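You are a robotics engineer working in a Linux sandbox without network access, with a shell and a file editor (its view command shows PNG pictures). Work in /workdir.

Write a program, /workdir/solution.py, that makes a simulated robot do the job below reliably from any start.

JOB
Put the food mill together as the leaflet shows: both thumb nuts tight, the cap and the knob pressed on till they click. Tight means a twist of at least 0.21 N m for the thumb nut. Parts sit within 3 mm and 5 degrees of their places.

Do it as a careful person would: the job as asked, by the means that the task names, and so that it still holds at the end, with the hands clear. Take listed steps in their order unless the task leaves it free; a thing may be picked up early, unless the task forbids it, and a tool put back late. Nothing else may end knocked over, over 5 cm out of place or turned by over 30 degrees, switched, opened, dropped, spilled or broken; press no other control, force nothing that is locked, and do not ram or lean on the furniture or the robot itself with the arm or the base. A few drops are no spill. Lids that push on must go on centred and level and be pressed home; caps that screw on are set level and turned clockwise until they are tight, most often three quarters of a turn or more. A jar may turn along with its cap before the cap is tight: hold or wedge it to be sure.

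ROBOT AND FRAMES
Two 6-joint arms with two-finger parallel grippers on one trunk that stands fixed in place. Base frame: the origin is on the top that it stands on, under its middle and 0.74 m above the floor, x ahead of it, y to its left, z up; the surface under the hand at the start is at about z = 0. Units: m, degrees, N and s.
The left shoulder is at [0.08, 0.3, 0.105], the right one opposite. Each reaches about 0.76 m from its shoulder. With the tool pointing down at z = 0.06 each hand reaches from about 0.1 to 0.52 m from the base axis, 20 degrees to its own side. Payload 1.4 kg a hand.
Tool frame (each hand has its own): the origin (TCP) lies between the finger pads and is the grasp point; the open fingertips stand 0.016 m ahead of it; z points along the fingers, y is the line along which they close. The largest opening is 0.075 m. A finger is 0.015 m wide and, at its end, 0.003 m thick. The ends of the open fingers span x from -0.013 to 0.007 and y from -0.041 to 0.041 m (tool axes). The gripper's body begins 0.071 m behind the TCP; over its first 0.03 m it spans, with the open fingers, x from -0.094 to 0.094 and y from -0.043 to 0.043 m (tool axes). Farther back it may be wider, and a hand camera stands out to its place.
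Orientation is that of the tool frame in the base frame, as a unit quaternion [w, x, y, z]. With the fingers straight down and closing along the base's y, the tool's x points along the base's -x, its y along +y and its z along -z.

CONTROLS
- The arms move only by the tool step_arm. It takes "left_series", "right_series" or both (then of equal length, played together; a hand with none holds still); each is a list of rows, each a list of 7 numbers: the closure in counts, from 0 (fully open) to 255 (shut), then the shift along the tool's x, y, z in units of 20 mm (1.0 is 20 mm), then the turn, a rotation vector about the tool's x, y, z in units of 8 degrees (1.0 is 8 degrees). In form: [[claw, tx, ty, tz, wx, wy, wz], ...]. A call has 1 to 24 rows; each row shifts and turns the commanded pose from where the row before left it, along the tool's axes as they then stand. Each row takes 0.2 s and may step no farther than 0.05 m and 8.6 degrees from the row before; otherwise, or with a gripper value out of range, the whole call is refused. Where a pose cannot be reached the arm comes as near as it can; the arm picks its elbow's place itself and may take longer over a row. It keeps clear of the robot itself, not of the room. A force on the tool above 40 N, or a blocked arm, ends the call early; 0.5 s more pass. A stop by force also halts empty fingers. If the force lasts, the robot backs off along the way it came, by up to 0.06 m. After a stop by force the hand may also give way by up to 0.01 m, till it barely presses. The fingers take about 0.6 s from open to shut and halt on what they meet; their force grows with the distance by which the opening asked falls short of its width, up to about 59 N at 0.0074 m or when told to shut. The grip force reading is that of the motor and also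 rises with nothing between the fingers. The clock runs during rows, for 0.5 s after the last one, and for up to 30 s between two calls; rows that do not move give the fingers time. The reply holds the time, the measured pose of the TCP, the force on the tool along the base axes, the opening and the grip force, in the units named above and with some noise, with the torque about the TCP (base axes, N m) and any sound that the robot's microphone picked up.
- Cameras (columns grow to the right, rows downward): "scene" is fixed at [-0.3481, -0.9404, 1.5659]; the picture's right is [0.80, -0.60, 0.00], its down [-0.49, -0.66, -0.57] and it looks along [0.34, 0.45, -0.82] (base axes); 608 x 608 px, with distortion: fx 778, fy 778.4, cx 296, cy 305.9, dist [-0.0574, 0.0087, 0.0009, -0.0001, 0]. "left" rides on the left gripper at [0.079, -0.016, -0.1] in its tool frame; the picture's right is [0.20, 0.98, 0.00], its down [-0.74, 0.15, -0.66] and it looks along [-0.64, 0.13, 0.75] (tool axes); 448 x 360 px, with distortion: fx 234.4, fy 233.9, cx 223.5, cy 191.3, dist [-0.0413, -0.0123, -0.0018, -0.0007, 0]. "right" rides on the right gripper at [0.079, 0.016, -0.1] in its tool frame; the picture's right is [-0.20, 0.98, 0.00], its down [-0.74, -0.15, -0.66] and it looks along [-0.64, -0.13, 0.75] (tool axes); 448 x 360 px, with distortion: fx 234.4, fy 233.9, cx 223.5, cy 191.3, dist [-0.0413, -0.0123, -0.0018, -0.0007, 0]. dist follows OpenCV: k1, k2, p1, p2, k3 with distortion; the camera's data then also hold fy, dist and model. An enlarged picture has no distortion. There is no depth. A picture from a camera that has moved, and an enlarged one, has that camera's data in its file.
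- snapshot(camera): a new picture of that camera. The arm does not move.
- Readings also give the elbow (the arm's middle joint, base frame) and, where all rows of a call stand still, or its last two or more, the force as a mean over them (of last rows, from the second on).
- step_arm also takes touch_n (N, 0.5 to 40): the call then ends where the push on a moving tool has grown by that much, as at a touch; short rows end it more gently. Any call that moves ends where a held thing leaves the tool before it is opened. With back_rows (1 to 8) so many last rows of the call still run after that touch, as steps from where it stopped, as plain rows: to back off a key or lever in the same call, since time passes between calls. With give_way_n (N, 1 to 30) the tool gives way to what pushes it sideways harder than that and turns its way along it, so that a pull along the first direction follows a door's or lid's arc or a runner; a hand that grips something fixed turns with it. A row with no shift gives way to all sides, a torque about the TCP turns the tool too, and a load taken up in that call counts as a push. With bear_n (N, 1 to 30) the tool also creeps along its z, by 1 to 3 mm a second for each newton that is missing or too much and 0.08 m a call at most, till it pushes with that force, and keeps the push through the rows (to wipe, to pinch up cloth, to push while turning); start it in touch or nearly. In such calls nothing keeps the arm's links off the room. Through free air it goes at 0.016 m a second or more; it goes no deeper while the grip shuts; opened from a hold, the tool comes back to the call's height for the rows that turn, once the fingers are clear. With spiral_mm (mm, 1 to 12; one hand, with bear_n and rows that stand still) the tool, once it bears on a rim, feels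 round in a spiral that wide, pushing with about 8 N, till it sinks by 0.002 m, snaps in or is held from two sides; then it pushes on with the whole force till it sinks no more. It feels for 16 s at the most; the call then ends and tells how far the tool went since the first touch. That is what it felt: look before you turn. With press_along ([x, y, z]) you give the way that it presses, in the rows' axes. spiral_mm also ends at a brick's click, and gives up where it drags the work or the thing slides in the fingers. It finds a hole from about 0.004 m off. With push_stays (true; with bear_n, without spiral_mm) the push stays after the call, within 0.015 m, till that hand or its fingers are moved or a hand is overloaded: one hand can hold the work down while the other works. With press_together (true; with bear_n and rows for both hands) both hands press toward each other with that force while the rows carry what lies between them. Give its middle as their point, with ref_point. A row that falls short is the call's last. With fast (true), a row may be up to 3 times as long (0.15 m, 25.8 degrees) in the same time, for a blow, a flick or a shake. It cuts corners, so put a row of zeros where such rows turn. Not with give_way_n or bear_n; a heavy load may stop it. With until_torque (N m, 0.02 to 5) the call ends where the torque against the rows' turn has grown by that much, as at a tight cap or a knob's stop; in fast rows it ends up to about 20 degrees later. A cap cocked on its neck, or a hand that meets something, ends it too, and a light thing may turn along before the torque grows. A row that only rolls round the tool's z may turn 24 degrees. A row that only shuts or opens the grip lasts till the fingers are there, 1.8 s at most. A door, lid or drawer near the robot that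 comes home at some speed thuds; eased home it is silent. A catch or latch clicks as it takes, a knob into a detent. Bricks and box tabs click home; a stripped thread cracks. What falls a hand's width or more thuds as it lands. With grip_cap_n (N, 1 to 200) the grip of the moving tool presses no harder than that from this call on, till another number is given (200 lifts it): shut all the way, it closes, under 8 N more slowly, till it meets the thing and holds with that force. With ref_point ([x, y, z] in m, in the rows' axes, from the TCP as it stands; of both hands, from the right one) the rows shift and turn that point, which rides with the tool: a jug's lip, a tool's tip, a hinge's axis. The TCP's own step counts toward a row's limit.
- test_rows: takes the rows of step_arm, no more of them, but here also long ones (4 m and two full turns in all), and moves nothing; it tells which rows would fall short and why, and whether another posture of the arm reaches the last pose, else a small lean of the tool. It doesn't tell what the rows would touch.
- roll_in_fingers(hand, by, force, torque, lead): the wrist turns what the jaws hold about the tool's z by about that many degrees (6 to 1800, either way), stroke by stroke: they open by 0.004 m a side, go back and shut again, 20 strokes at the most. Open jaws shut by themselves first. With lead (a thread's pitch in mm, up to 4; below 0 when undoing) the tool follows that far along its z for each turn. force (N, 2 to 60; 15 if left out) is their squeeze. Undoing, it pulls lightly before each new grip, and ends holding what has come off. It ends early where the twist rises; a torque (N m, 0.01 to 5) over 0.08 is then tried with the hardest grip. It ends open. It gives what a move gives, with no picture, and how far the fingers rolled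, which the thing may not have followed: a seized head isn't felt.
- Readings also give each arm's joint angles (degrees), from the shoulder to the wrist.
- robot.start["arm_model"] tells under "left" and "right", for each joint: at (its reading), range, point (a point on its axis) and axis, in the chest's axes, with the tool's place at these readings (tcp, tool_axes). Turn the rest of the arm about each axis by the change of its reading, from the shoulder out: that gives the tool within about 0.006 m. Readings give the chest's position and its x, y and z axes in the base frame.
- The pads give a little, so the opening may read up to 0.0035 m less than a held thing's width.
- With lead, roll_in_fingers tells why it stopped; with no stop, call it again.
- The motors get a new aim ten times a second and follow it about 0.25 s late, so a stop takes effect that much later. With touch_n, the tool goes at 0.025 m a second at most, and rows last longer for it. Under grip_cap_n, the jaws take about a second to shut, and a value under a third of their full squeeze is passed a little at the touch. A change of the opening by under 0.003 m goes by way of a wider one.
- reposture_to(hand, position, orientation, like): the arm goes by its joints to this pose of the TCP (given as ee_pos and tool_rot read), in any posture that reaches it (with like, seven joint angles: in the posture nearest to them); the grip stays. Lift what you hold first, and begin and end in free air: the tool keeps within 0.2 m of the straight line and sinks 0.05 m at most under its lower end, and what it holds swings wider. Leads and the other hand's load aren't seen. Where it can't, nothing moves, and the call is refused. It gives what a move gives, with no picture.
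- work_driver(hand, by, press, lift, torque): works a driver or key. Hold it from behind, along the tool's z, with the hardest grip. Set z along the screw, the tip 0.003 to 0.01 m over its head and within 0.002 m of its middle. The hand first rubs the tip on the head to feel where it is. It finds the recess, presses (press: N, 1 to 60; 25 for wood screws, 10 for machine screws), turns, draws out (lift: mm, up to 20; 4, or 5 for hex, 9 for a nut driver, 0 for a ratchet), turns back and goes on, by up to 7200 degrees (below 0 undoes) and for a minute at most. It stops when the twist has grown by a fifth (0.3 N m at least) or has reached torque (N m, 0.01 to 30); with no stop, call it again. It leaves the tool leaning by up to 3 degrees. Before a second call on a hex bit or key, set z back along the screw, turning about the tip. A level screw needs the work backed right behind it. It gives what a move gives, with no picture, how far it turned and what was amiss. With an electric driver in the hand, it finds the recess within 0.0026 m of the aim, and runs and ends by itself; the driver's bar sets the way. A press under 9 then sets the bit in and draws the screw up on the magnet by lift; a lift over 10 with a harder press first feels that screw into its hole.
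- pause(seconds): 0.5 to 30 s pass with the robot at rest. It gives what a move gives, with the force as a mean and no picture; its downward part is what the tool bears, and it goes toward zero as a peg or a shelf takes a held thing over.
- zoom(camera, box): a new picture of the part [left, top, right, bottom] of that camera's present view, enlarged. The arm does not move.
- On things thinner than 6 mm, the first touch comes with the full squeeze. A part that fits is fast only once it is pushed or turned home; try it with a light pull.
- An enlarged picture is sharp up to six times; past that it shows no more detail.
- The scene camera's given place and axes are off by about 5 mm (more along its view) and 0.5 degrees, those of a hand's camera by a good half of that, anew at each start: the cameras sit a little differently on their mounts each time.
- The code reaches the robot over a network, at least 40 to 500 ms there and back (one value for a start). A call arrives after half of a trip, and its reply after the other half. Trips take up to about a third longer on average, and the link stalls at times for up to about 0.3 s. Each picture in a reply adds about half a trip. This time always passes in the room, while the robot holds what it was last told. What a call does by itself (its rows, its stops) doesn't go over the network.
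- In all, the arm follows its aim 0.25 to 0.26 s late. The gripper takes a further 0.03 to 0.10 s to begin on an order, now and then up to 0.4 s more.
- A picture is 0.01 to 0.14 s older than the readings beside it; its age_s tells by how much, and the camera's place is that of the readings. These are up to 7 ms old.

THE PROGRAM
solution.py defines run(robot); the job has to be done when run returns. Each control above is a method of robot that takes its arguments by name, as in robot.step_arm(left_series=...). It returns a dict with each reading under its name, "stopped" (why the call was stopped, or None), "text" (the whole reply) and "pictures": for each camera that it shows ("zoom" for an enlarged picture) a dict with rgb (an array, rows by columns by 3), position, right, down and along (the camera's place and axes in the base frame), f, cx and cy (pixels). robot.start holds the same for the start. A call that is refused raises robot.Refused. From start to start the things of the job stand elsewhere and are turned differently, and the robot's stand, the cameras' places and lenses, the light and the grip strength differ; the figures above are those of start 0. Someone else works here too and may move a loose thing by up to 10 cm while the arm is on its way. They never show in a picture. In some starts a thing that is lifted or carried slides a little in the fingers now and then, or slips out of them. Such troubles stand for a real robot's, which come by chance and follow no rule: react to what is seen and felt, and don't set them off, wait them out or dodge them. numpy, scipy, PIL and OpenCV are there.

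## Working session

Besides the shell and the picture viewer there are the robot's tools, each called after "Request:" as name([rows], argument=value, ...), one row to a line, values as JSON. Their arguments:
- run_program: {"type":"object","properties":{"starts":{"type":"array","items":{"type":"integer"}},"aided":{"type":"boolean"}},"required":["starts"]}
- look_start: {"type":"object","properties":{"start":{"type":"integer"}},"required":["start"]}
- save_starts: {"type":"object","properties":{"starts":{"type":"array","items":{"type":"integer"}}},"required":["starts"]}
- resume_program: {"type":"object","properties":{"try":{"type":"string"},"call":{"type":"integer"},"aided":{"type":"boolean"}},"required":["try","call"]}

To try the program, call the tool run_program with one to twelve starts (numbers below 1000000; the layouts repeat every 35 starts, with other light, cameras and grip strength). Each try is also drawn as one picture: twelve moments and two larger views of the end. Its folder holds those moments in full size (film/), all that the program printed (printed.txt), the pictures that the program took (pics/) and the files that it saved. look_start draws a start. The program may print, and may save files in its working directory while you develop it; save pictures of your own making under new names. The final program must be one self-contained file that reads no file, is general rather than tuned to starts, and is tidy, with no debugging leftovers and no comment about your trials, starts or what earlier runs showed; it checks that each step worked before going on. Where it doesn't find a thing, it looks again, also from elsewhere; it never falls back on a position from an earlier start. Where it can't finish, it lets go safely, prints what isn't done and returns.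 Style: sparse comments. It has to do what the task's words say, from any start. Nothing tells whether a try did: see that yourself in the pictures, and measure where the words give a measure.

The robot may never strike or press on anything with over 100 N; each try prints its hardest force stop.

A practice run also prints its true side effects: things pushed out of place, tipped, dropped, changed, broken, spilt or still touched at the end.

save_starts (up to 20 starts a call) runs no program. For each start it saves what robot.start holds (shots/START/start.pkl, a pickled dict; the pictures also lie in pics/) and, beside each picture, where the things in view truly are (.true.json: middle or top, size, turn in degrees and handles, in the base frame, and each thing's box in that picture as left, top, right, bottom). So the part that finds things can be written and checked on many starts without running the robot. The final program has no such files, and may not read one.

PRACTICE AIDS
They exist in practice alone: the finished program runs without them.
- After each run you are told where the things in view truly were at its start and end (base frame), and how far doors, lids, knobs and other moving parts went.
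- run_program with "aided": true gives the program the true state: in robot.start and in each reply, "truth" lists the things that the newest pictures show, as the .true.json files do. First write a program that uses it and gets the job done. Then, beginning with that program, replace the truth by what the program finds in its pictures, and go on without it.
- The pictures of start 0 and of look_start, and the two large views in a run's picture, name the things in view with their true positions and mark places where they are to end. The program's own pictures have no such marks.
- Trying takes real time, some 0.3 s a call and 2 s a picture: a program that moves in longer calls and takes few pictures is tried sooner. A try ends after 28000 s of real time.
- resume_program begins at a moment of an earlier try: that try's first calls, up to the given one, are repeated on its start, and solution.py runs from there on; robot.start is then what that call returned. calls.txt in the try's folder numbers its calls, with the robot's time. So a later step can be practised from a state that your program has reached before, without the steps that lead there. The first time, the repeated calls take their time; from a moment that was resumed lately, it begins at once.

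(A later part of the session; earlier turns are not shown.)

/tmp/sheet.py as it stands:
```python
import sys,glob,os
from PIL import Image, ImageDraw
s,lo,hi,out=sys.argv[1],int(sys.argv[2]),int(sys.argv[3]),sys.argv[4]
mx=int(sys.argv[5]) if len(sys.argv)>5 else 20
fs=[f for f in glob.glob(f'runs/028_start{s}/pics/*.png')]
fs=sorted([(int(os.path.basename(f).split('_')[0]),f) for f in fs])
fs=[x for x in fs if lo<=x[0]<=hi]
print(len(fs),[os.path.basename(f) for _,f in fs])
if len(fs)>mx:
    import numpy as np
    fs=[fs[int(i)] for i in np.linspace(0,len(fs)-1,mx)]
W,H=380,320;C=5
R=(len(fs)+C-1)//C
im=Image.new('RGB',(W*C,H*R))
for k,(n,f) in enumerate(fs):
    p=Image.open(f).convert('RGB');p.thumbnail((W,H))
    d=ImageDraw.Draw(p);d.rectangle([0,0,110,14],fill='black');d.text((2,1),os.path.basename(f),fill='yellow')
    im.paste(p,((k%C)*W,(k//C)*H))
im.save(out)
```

View /tmp/s341.png

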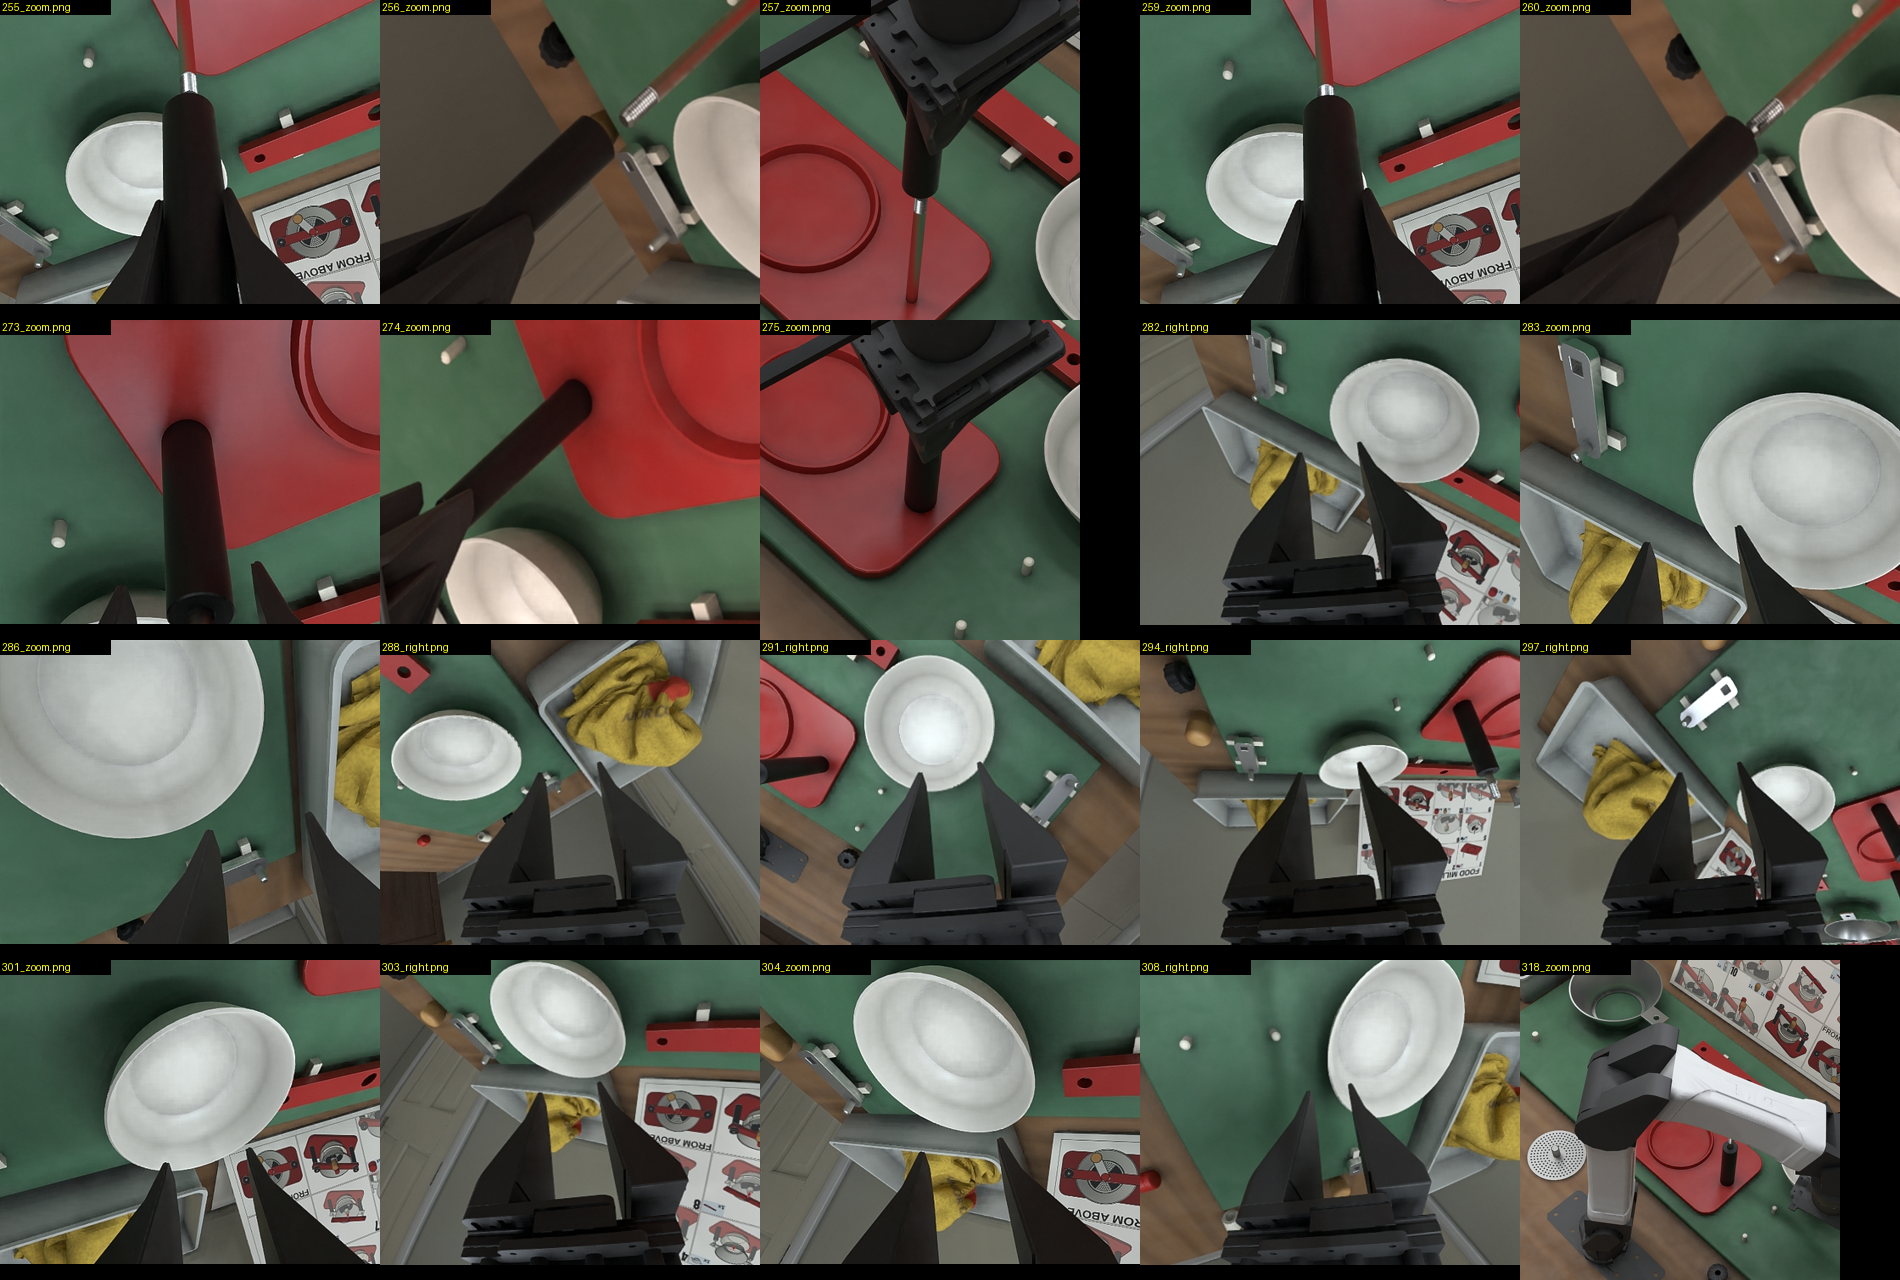

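View /tmp/s342.png

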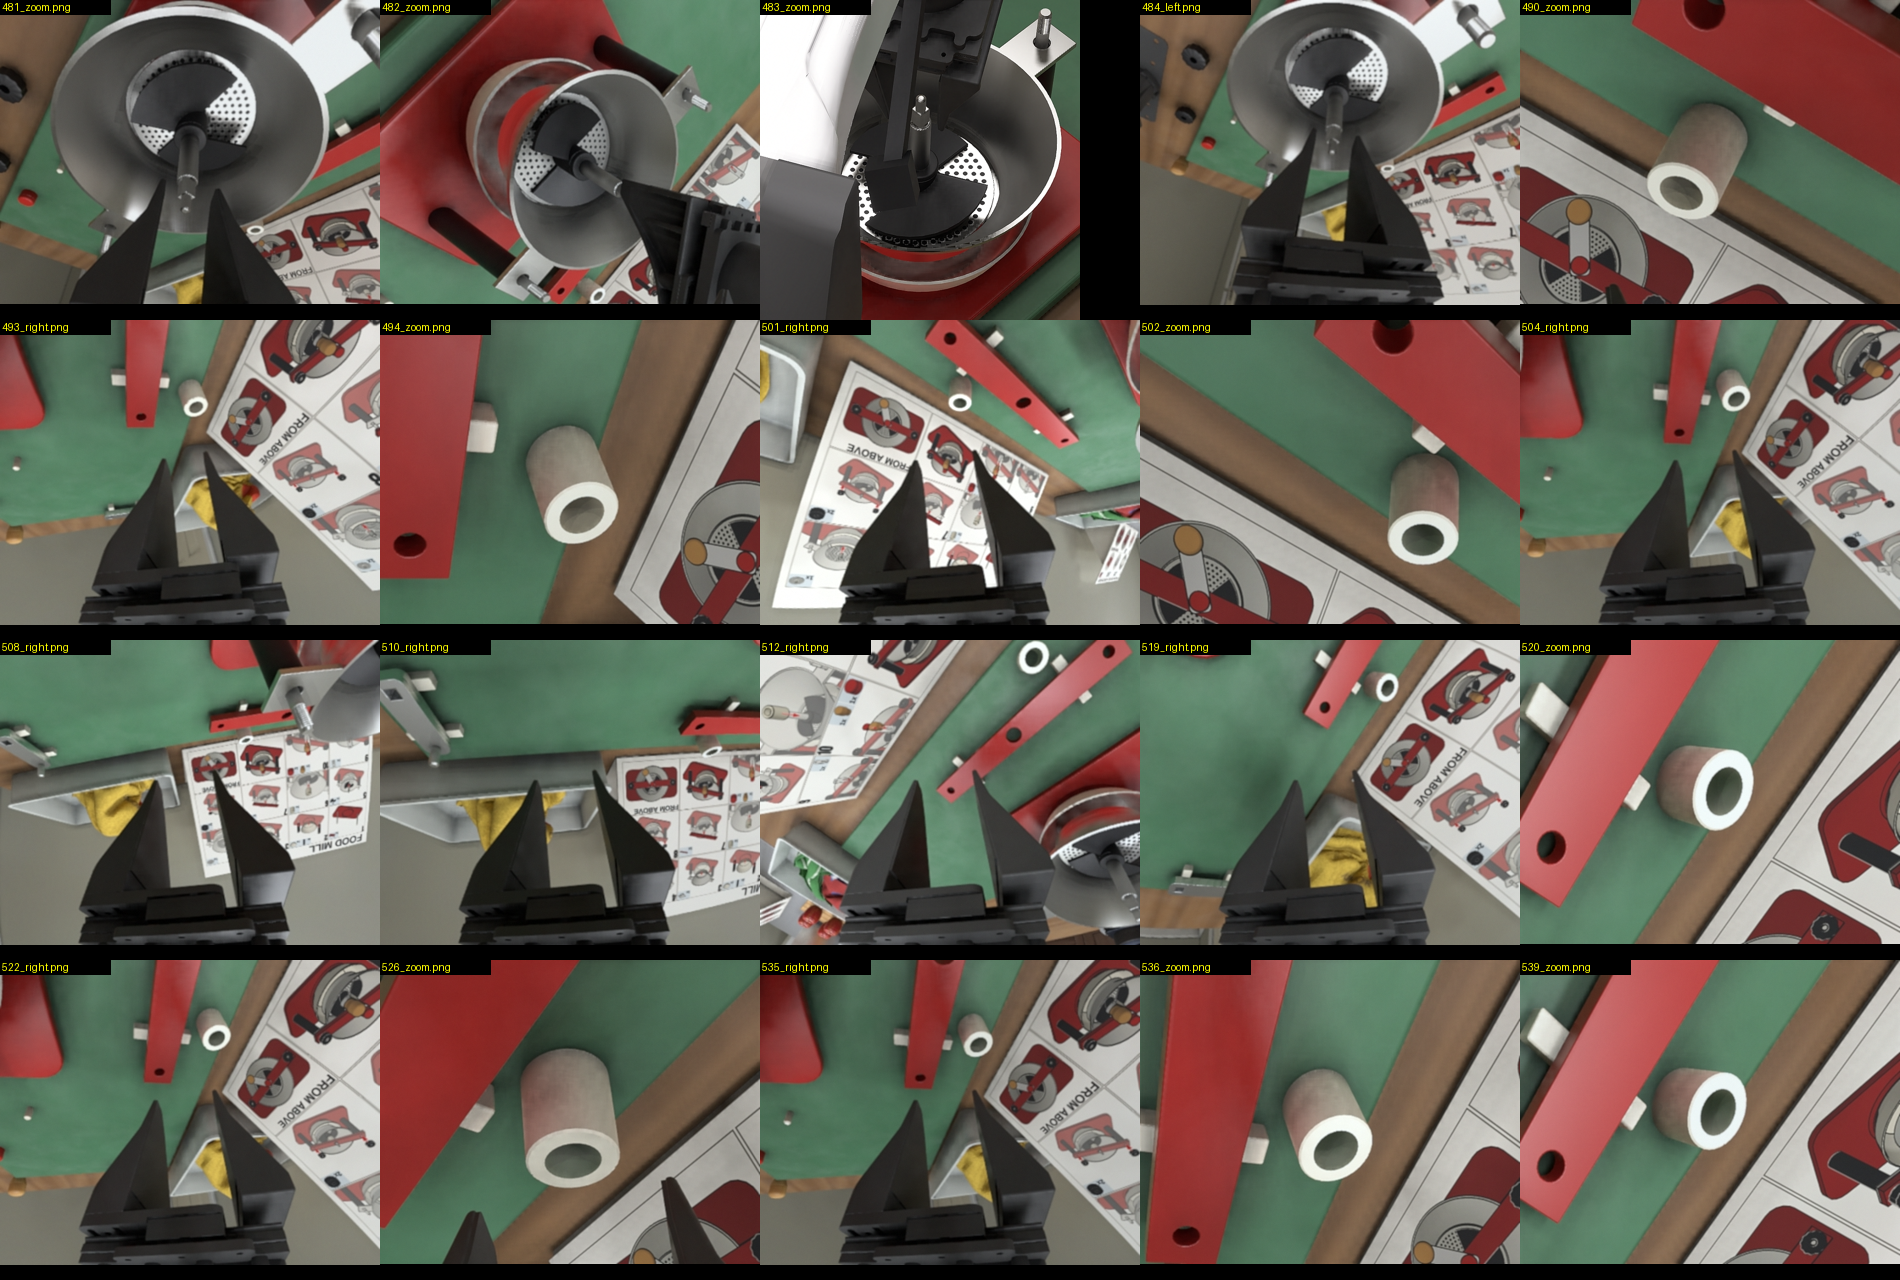

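View /tmp/s343.png

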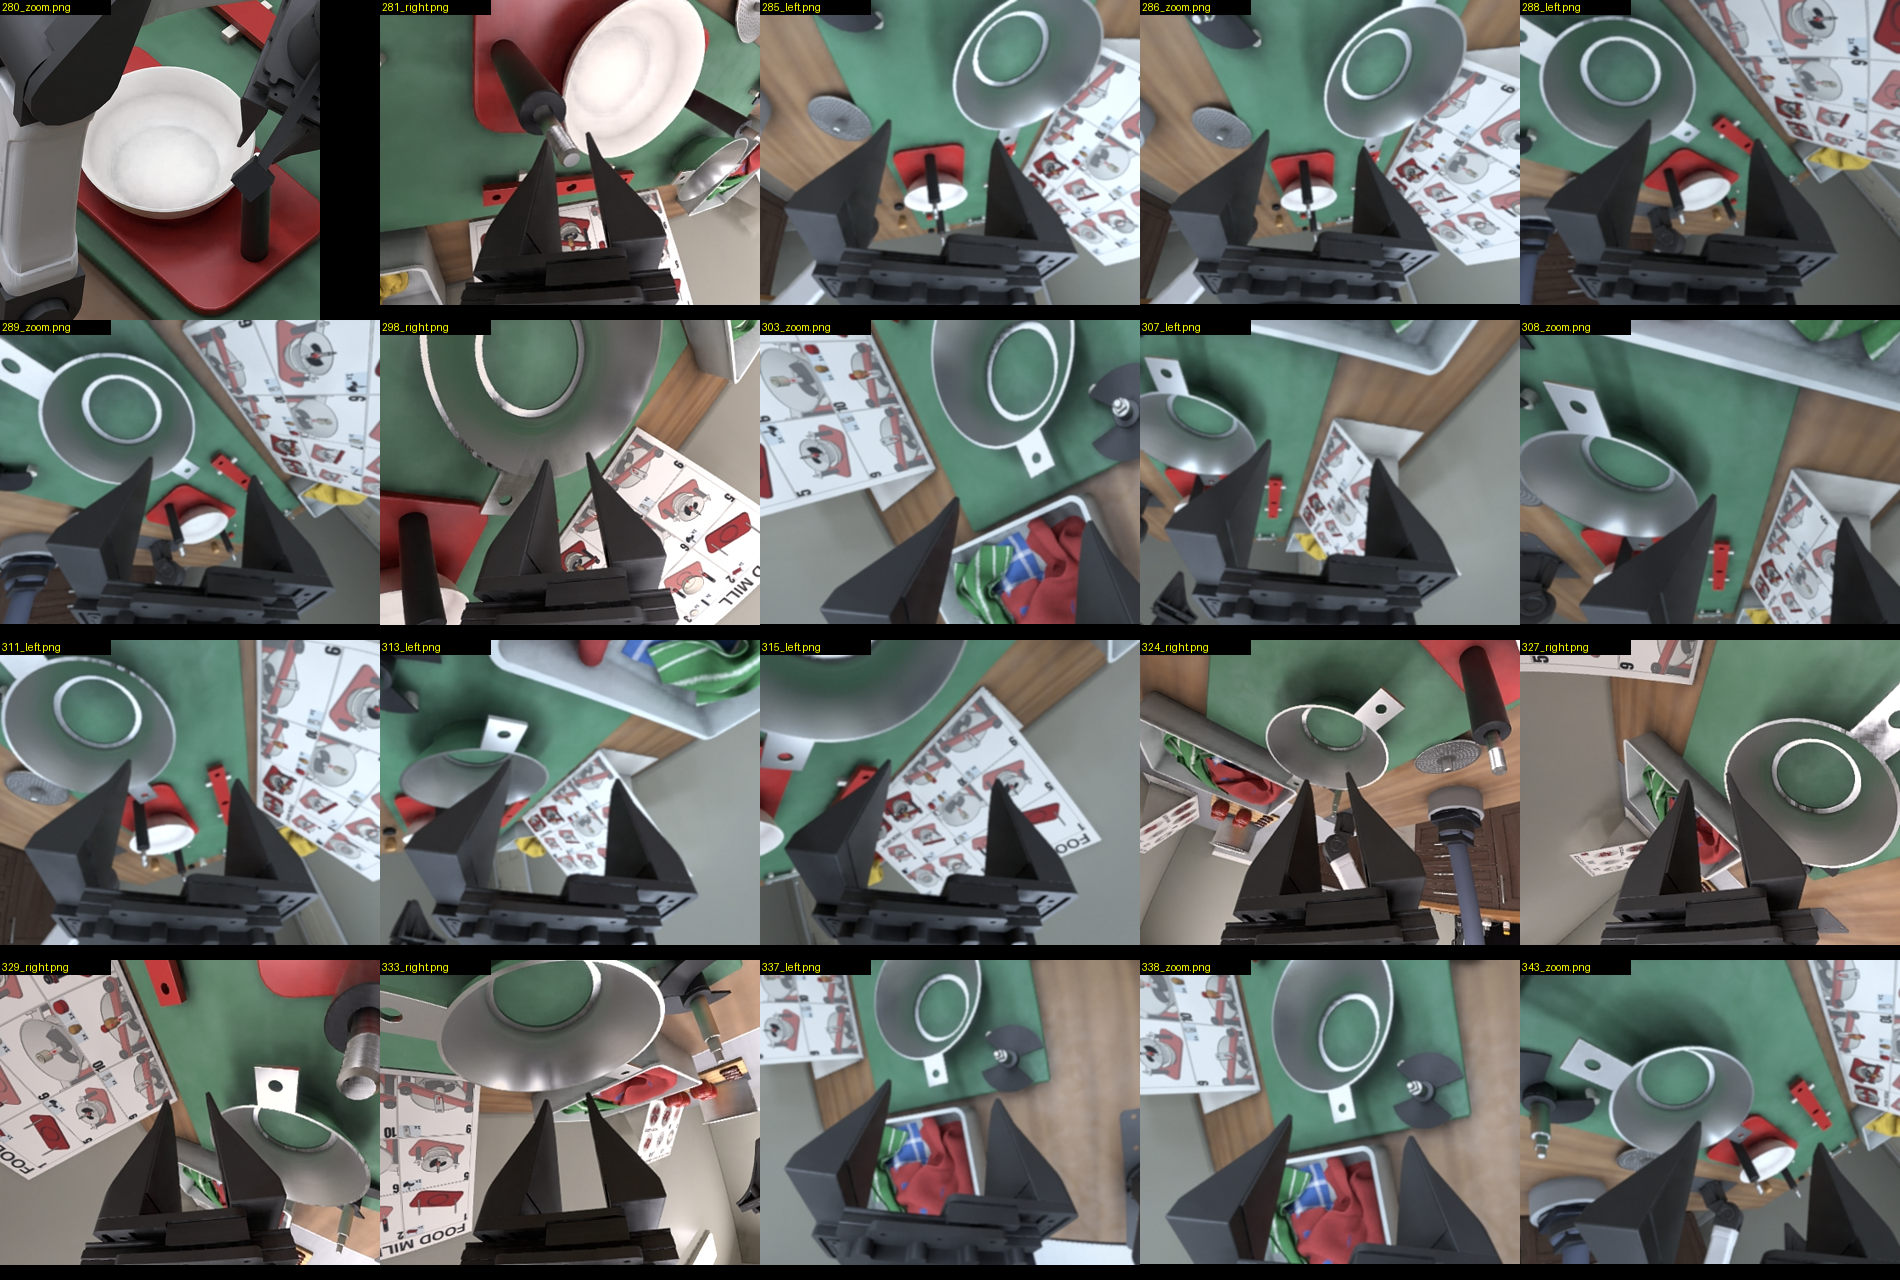

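View /tmp/s347a.png

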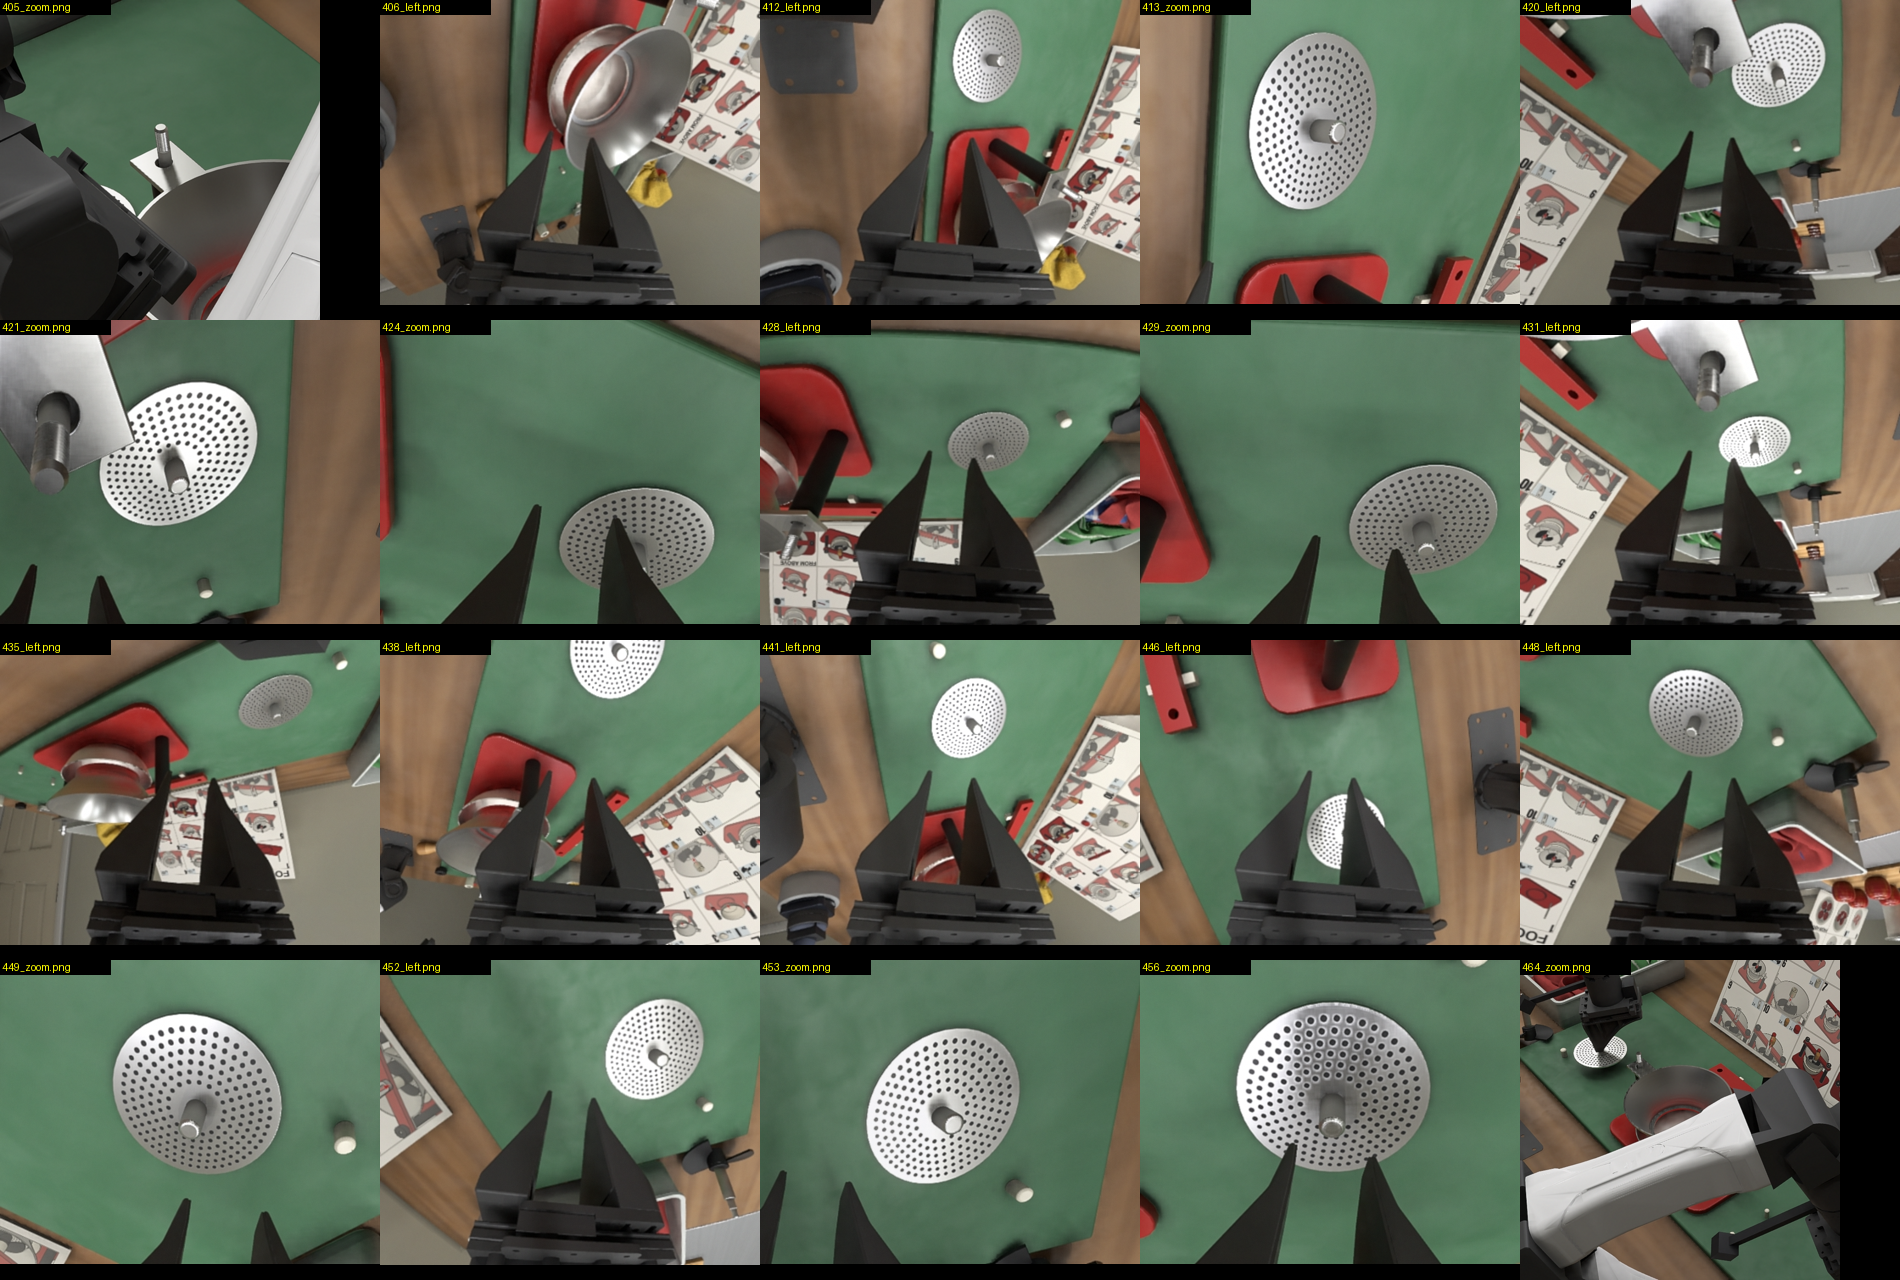

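View /tmp/s347b.png

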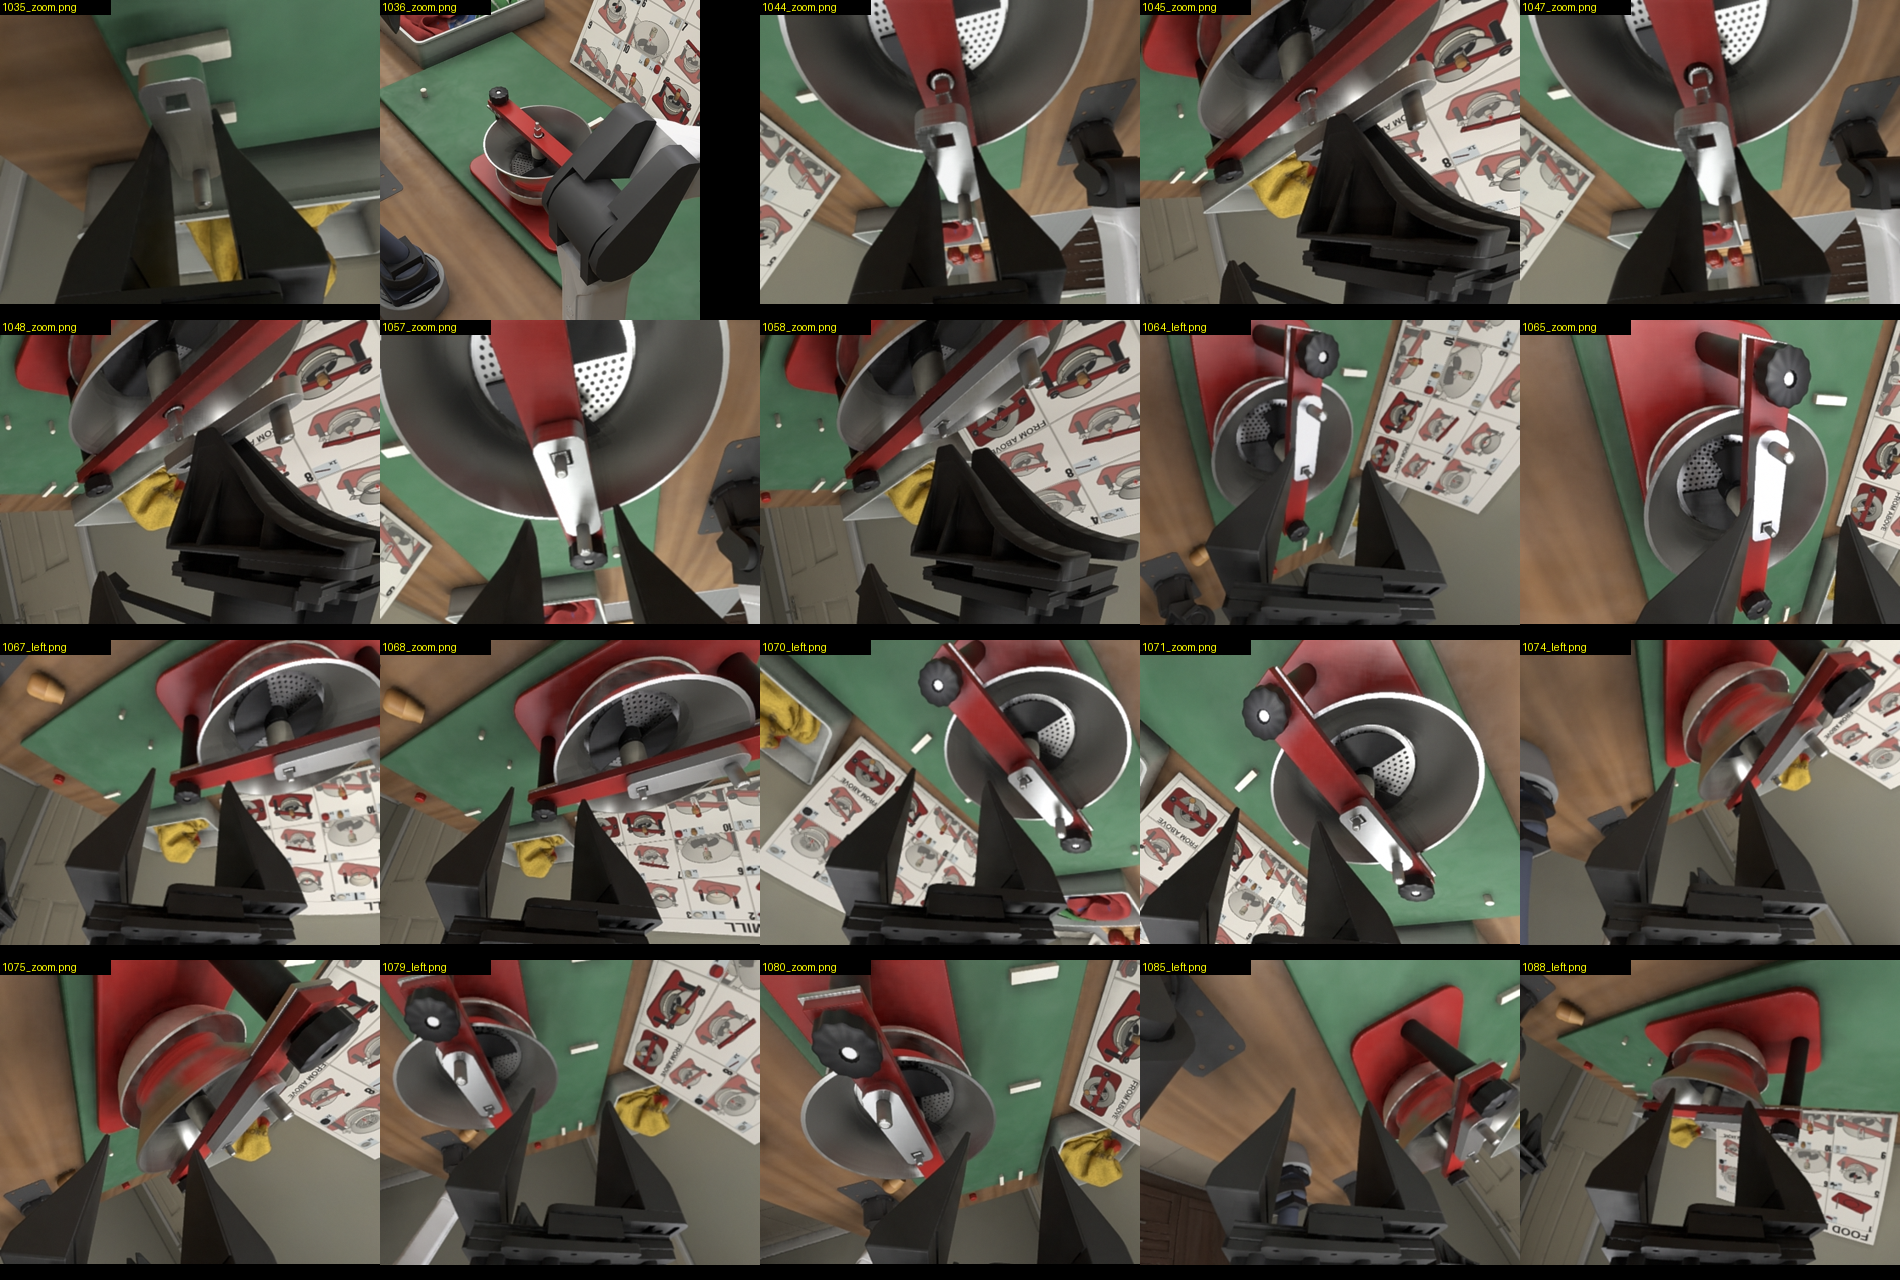

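View /tmp/s347c.png

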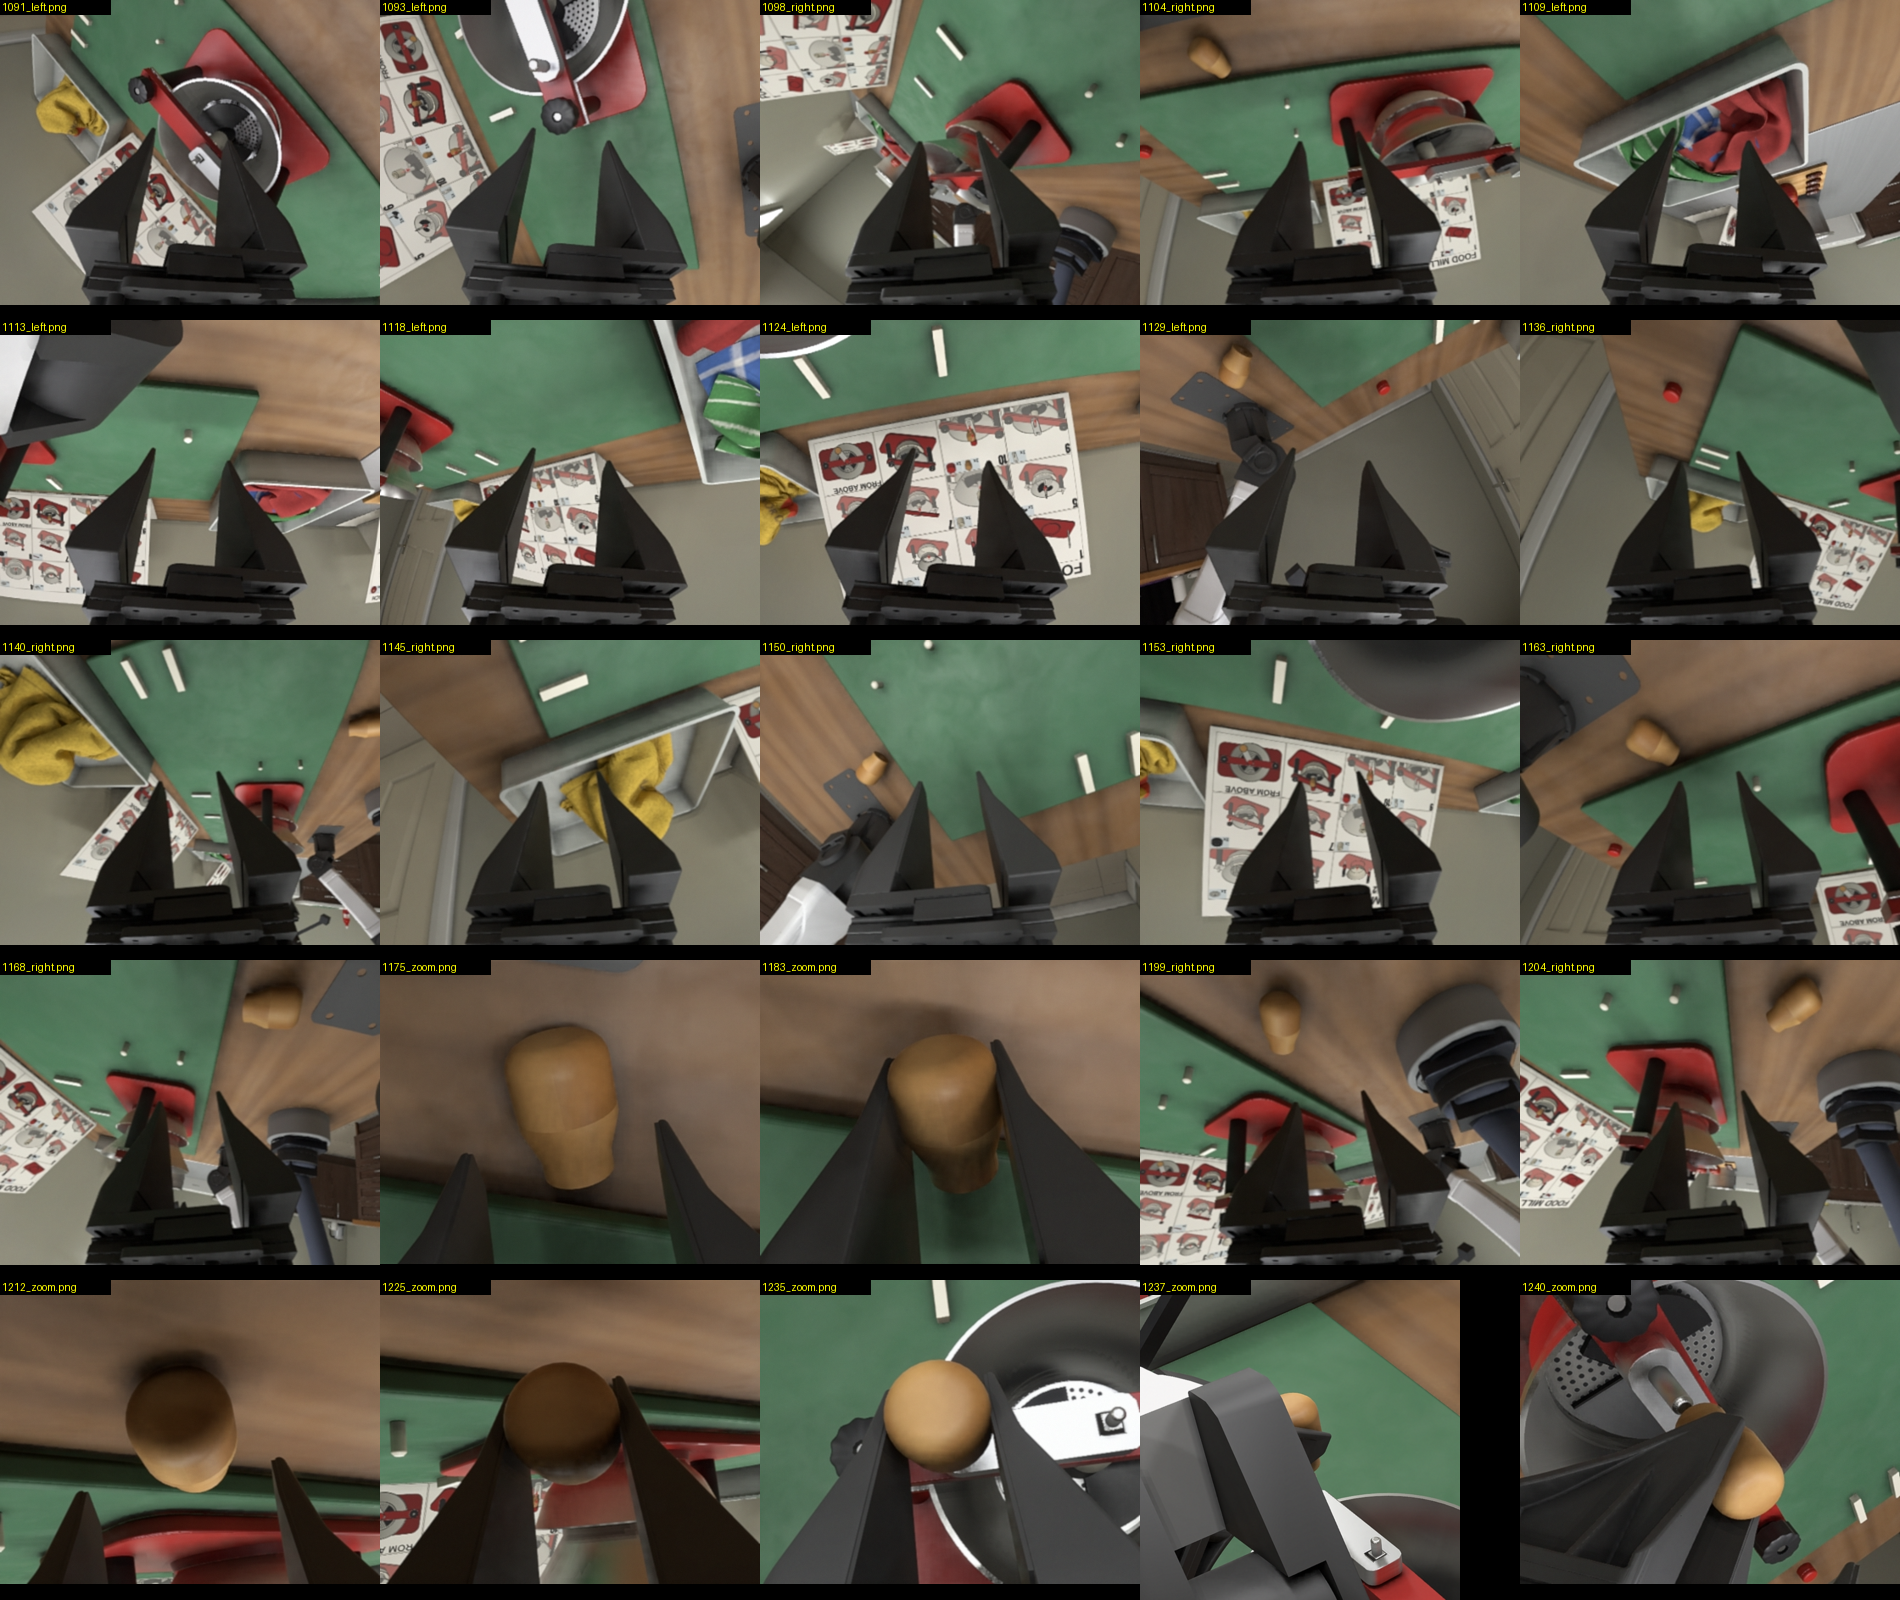

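```bash
cd /workdir; python /tmp/sheet.py 347 0 110 /tmp/a.png 20 >/dev/null; ls runs/028_start347/pics | sort -n | grep png | head -60 | tr '\n' ' '; ls runs/028_start347/film; grep -n "knob" solution.py | head -60
```

```text
000_left.png 000_right.png 000_scene.png 012_left.png 014_left.png 017_left.png 019_left.png 023_left.png 026_left.png 030_right.png 033_right.png 035_right.png 038_right.png 041_right.png 044_right.png 047_scene.png 050_left.png 053_left.png 056_left.png 061_left.png 065_left.png 068_left.png 070_left.png 073_left.png 078_left.png 083_left.png 085_left.png 091_right.png 094_right.png 097_right.png 101_right.png 103_right.png 107_right.png 109_right.png 114_right.png 121_right.png 128_right.png 129_zoom.png 132_right.png 133_zoom.png 138_zoom.png 147_zoom.png 148_zoom.png 154_zoom.png 155_right.png 157_zoom.png 158_right.png 162_zoom.png 163_right.png 232_zoom.png 233_right.png 237_zoom.png 238_right.png 243_right.png 244_zoom.png 247_right.png 248_zoom.png 251_zoom.png 258_zoom.png 259_zoom.png 00_0s.png
01_49s.png
02_96s.png
03_182s.png
04_334s.png
05_514s.png
06_745s.png
07_917s.png
08_1134s.png
09_1475s.png
10_1823s.png
11_2197s.png
239:    'knob': Mesh(lathe((4.5, 15), (4.5, 0), (10.9, 0), (10.9, 7), (14.4, 16), (14.9, 22), (14.9, 34), (13.7, 38.5),
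1193:    'knob': (TAN, [(20, 0, 12, leaning([0, 79, 92, 180]))]),
1198:FLIPS = {kind: rise(z * MM) @ DOWN @ rise(-z * MM) for kind, z in dict(nut=11, cap=8, knob=26).items()}       # look-alike poses
1602:    ('knob', 29.8, 44, axial(27), ALL_WAYS, [4, 8], 53),
1608:    Grip('knob', 29.8, 46, askew(27), ALL_WAYS, [8, 13], askew=True),
1617:RIGHTING = dict(tube=0, bowl=0, hopper=0, sieve=60, paddle=45, bush=20, bridge=52, nut=20, crank=50, knob=15, cap=24)
2125:        """The crank goes along the bridge, which bears it when the knob is pressed on; the paddle turns to suit."""
2134:# In the leaflet's order. The knob goes before the cap, which the crank could lever off while the knob is pressed on.
2140:         ('crank', 'paddle', 0, 65, 22.4, 35, 75), ('knob', 'crank', 62.4, 10.9, 20, 33, 50),
2218:            if seat.kind == 'knob':
2374:        pressed, bottom = seat.kind in ('cap', 'knob'), NUT_PLAY * (seat.kind == 'nut')
2519:        if part.kind not in ('bush', 'nut', 'knob', 'cap') or norm((part.middle - self.foot.middle)[:2]) > 0.2:
```

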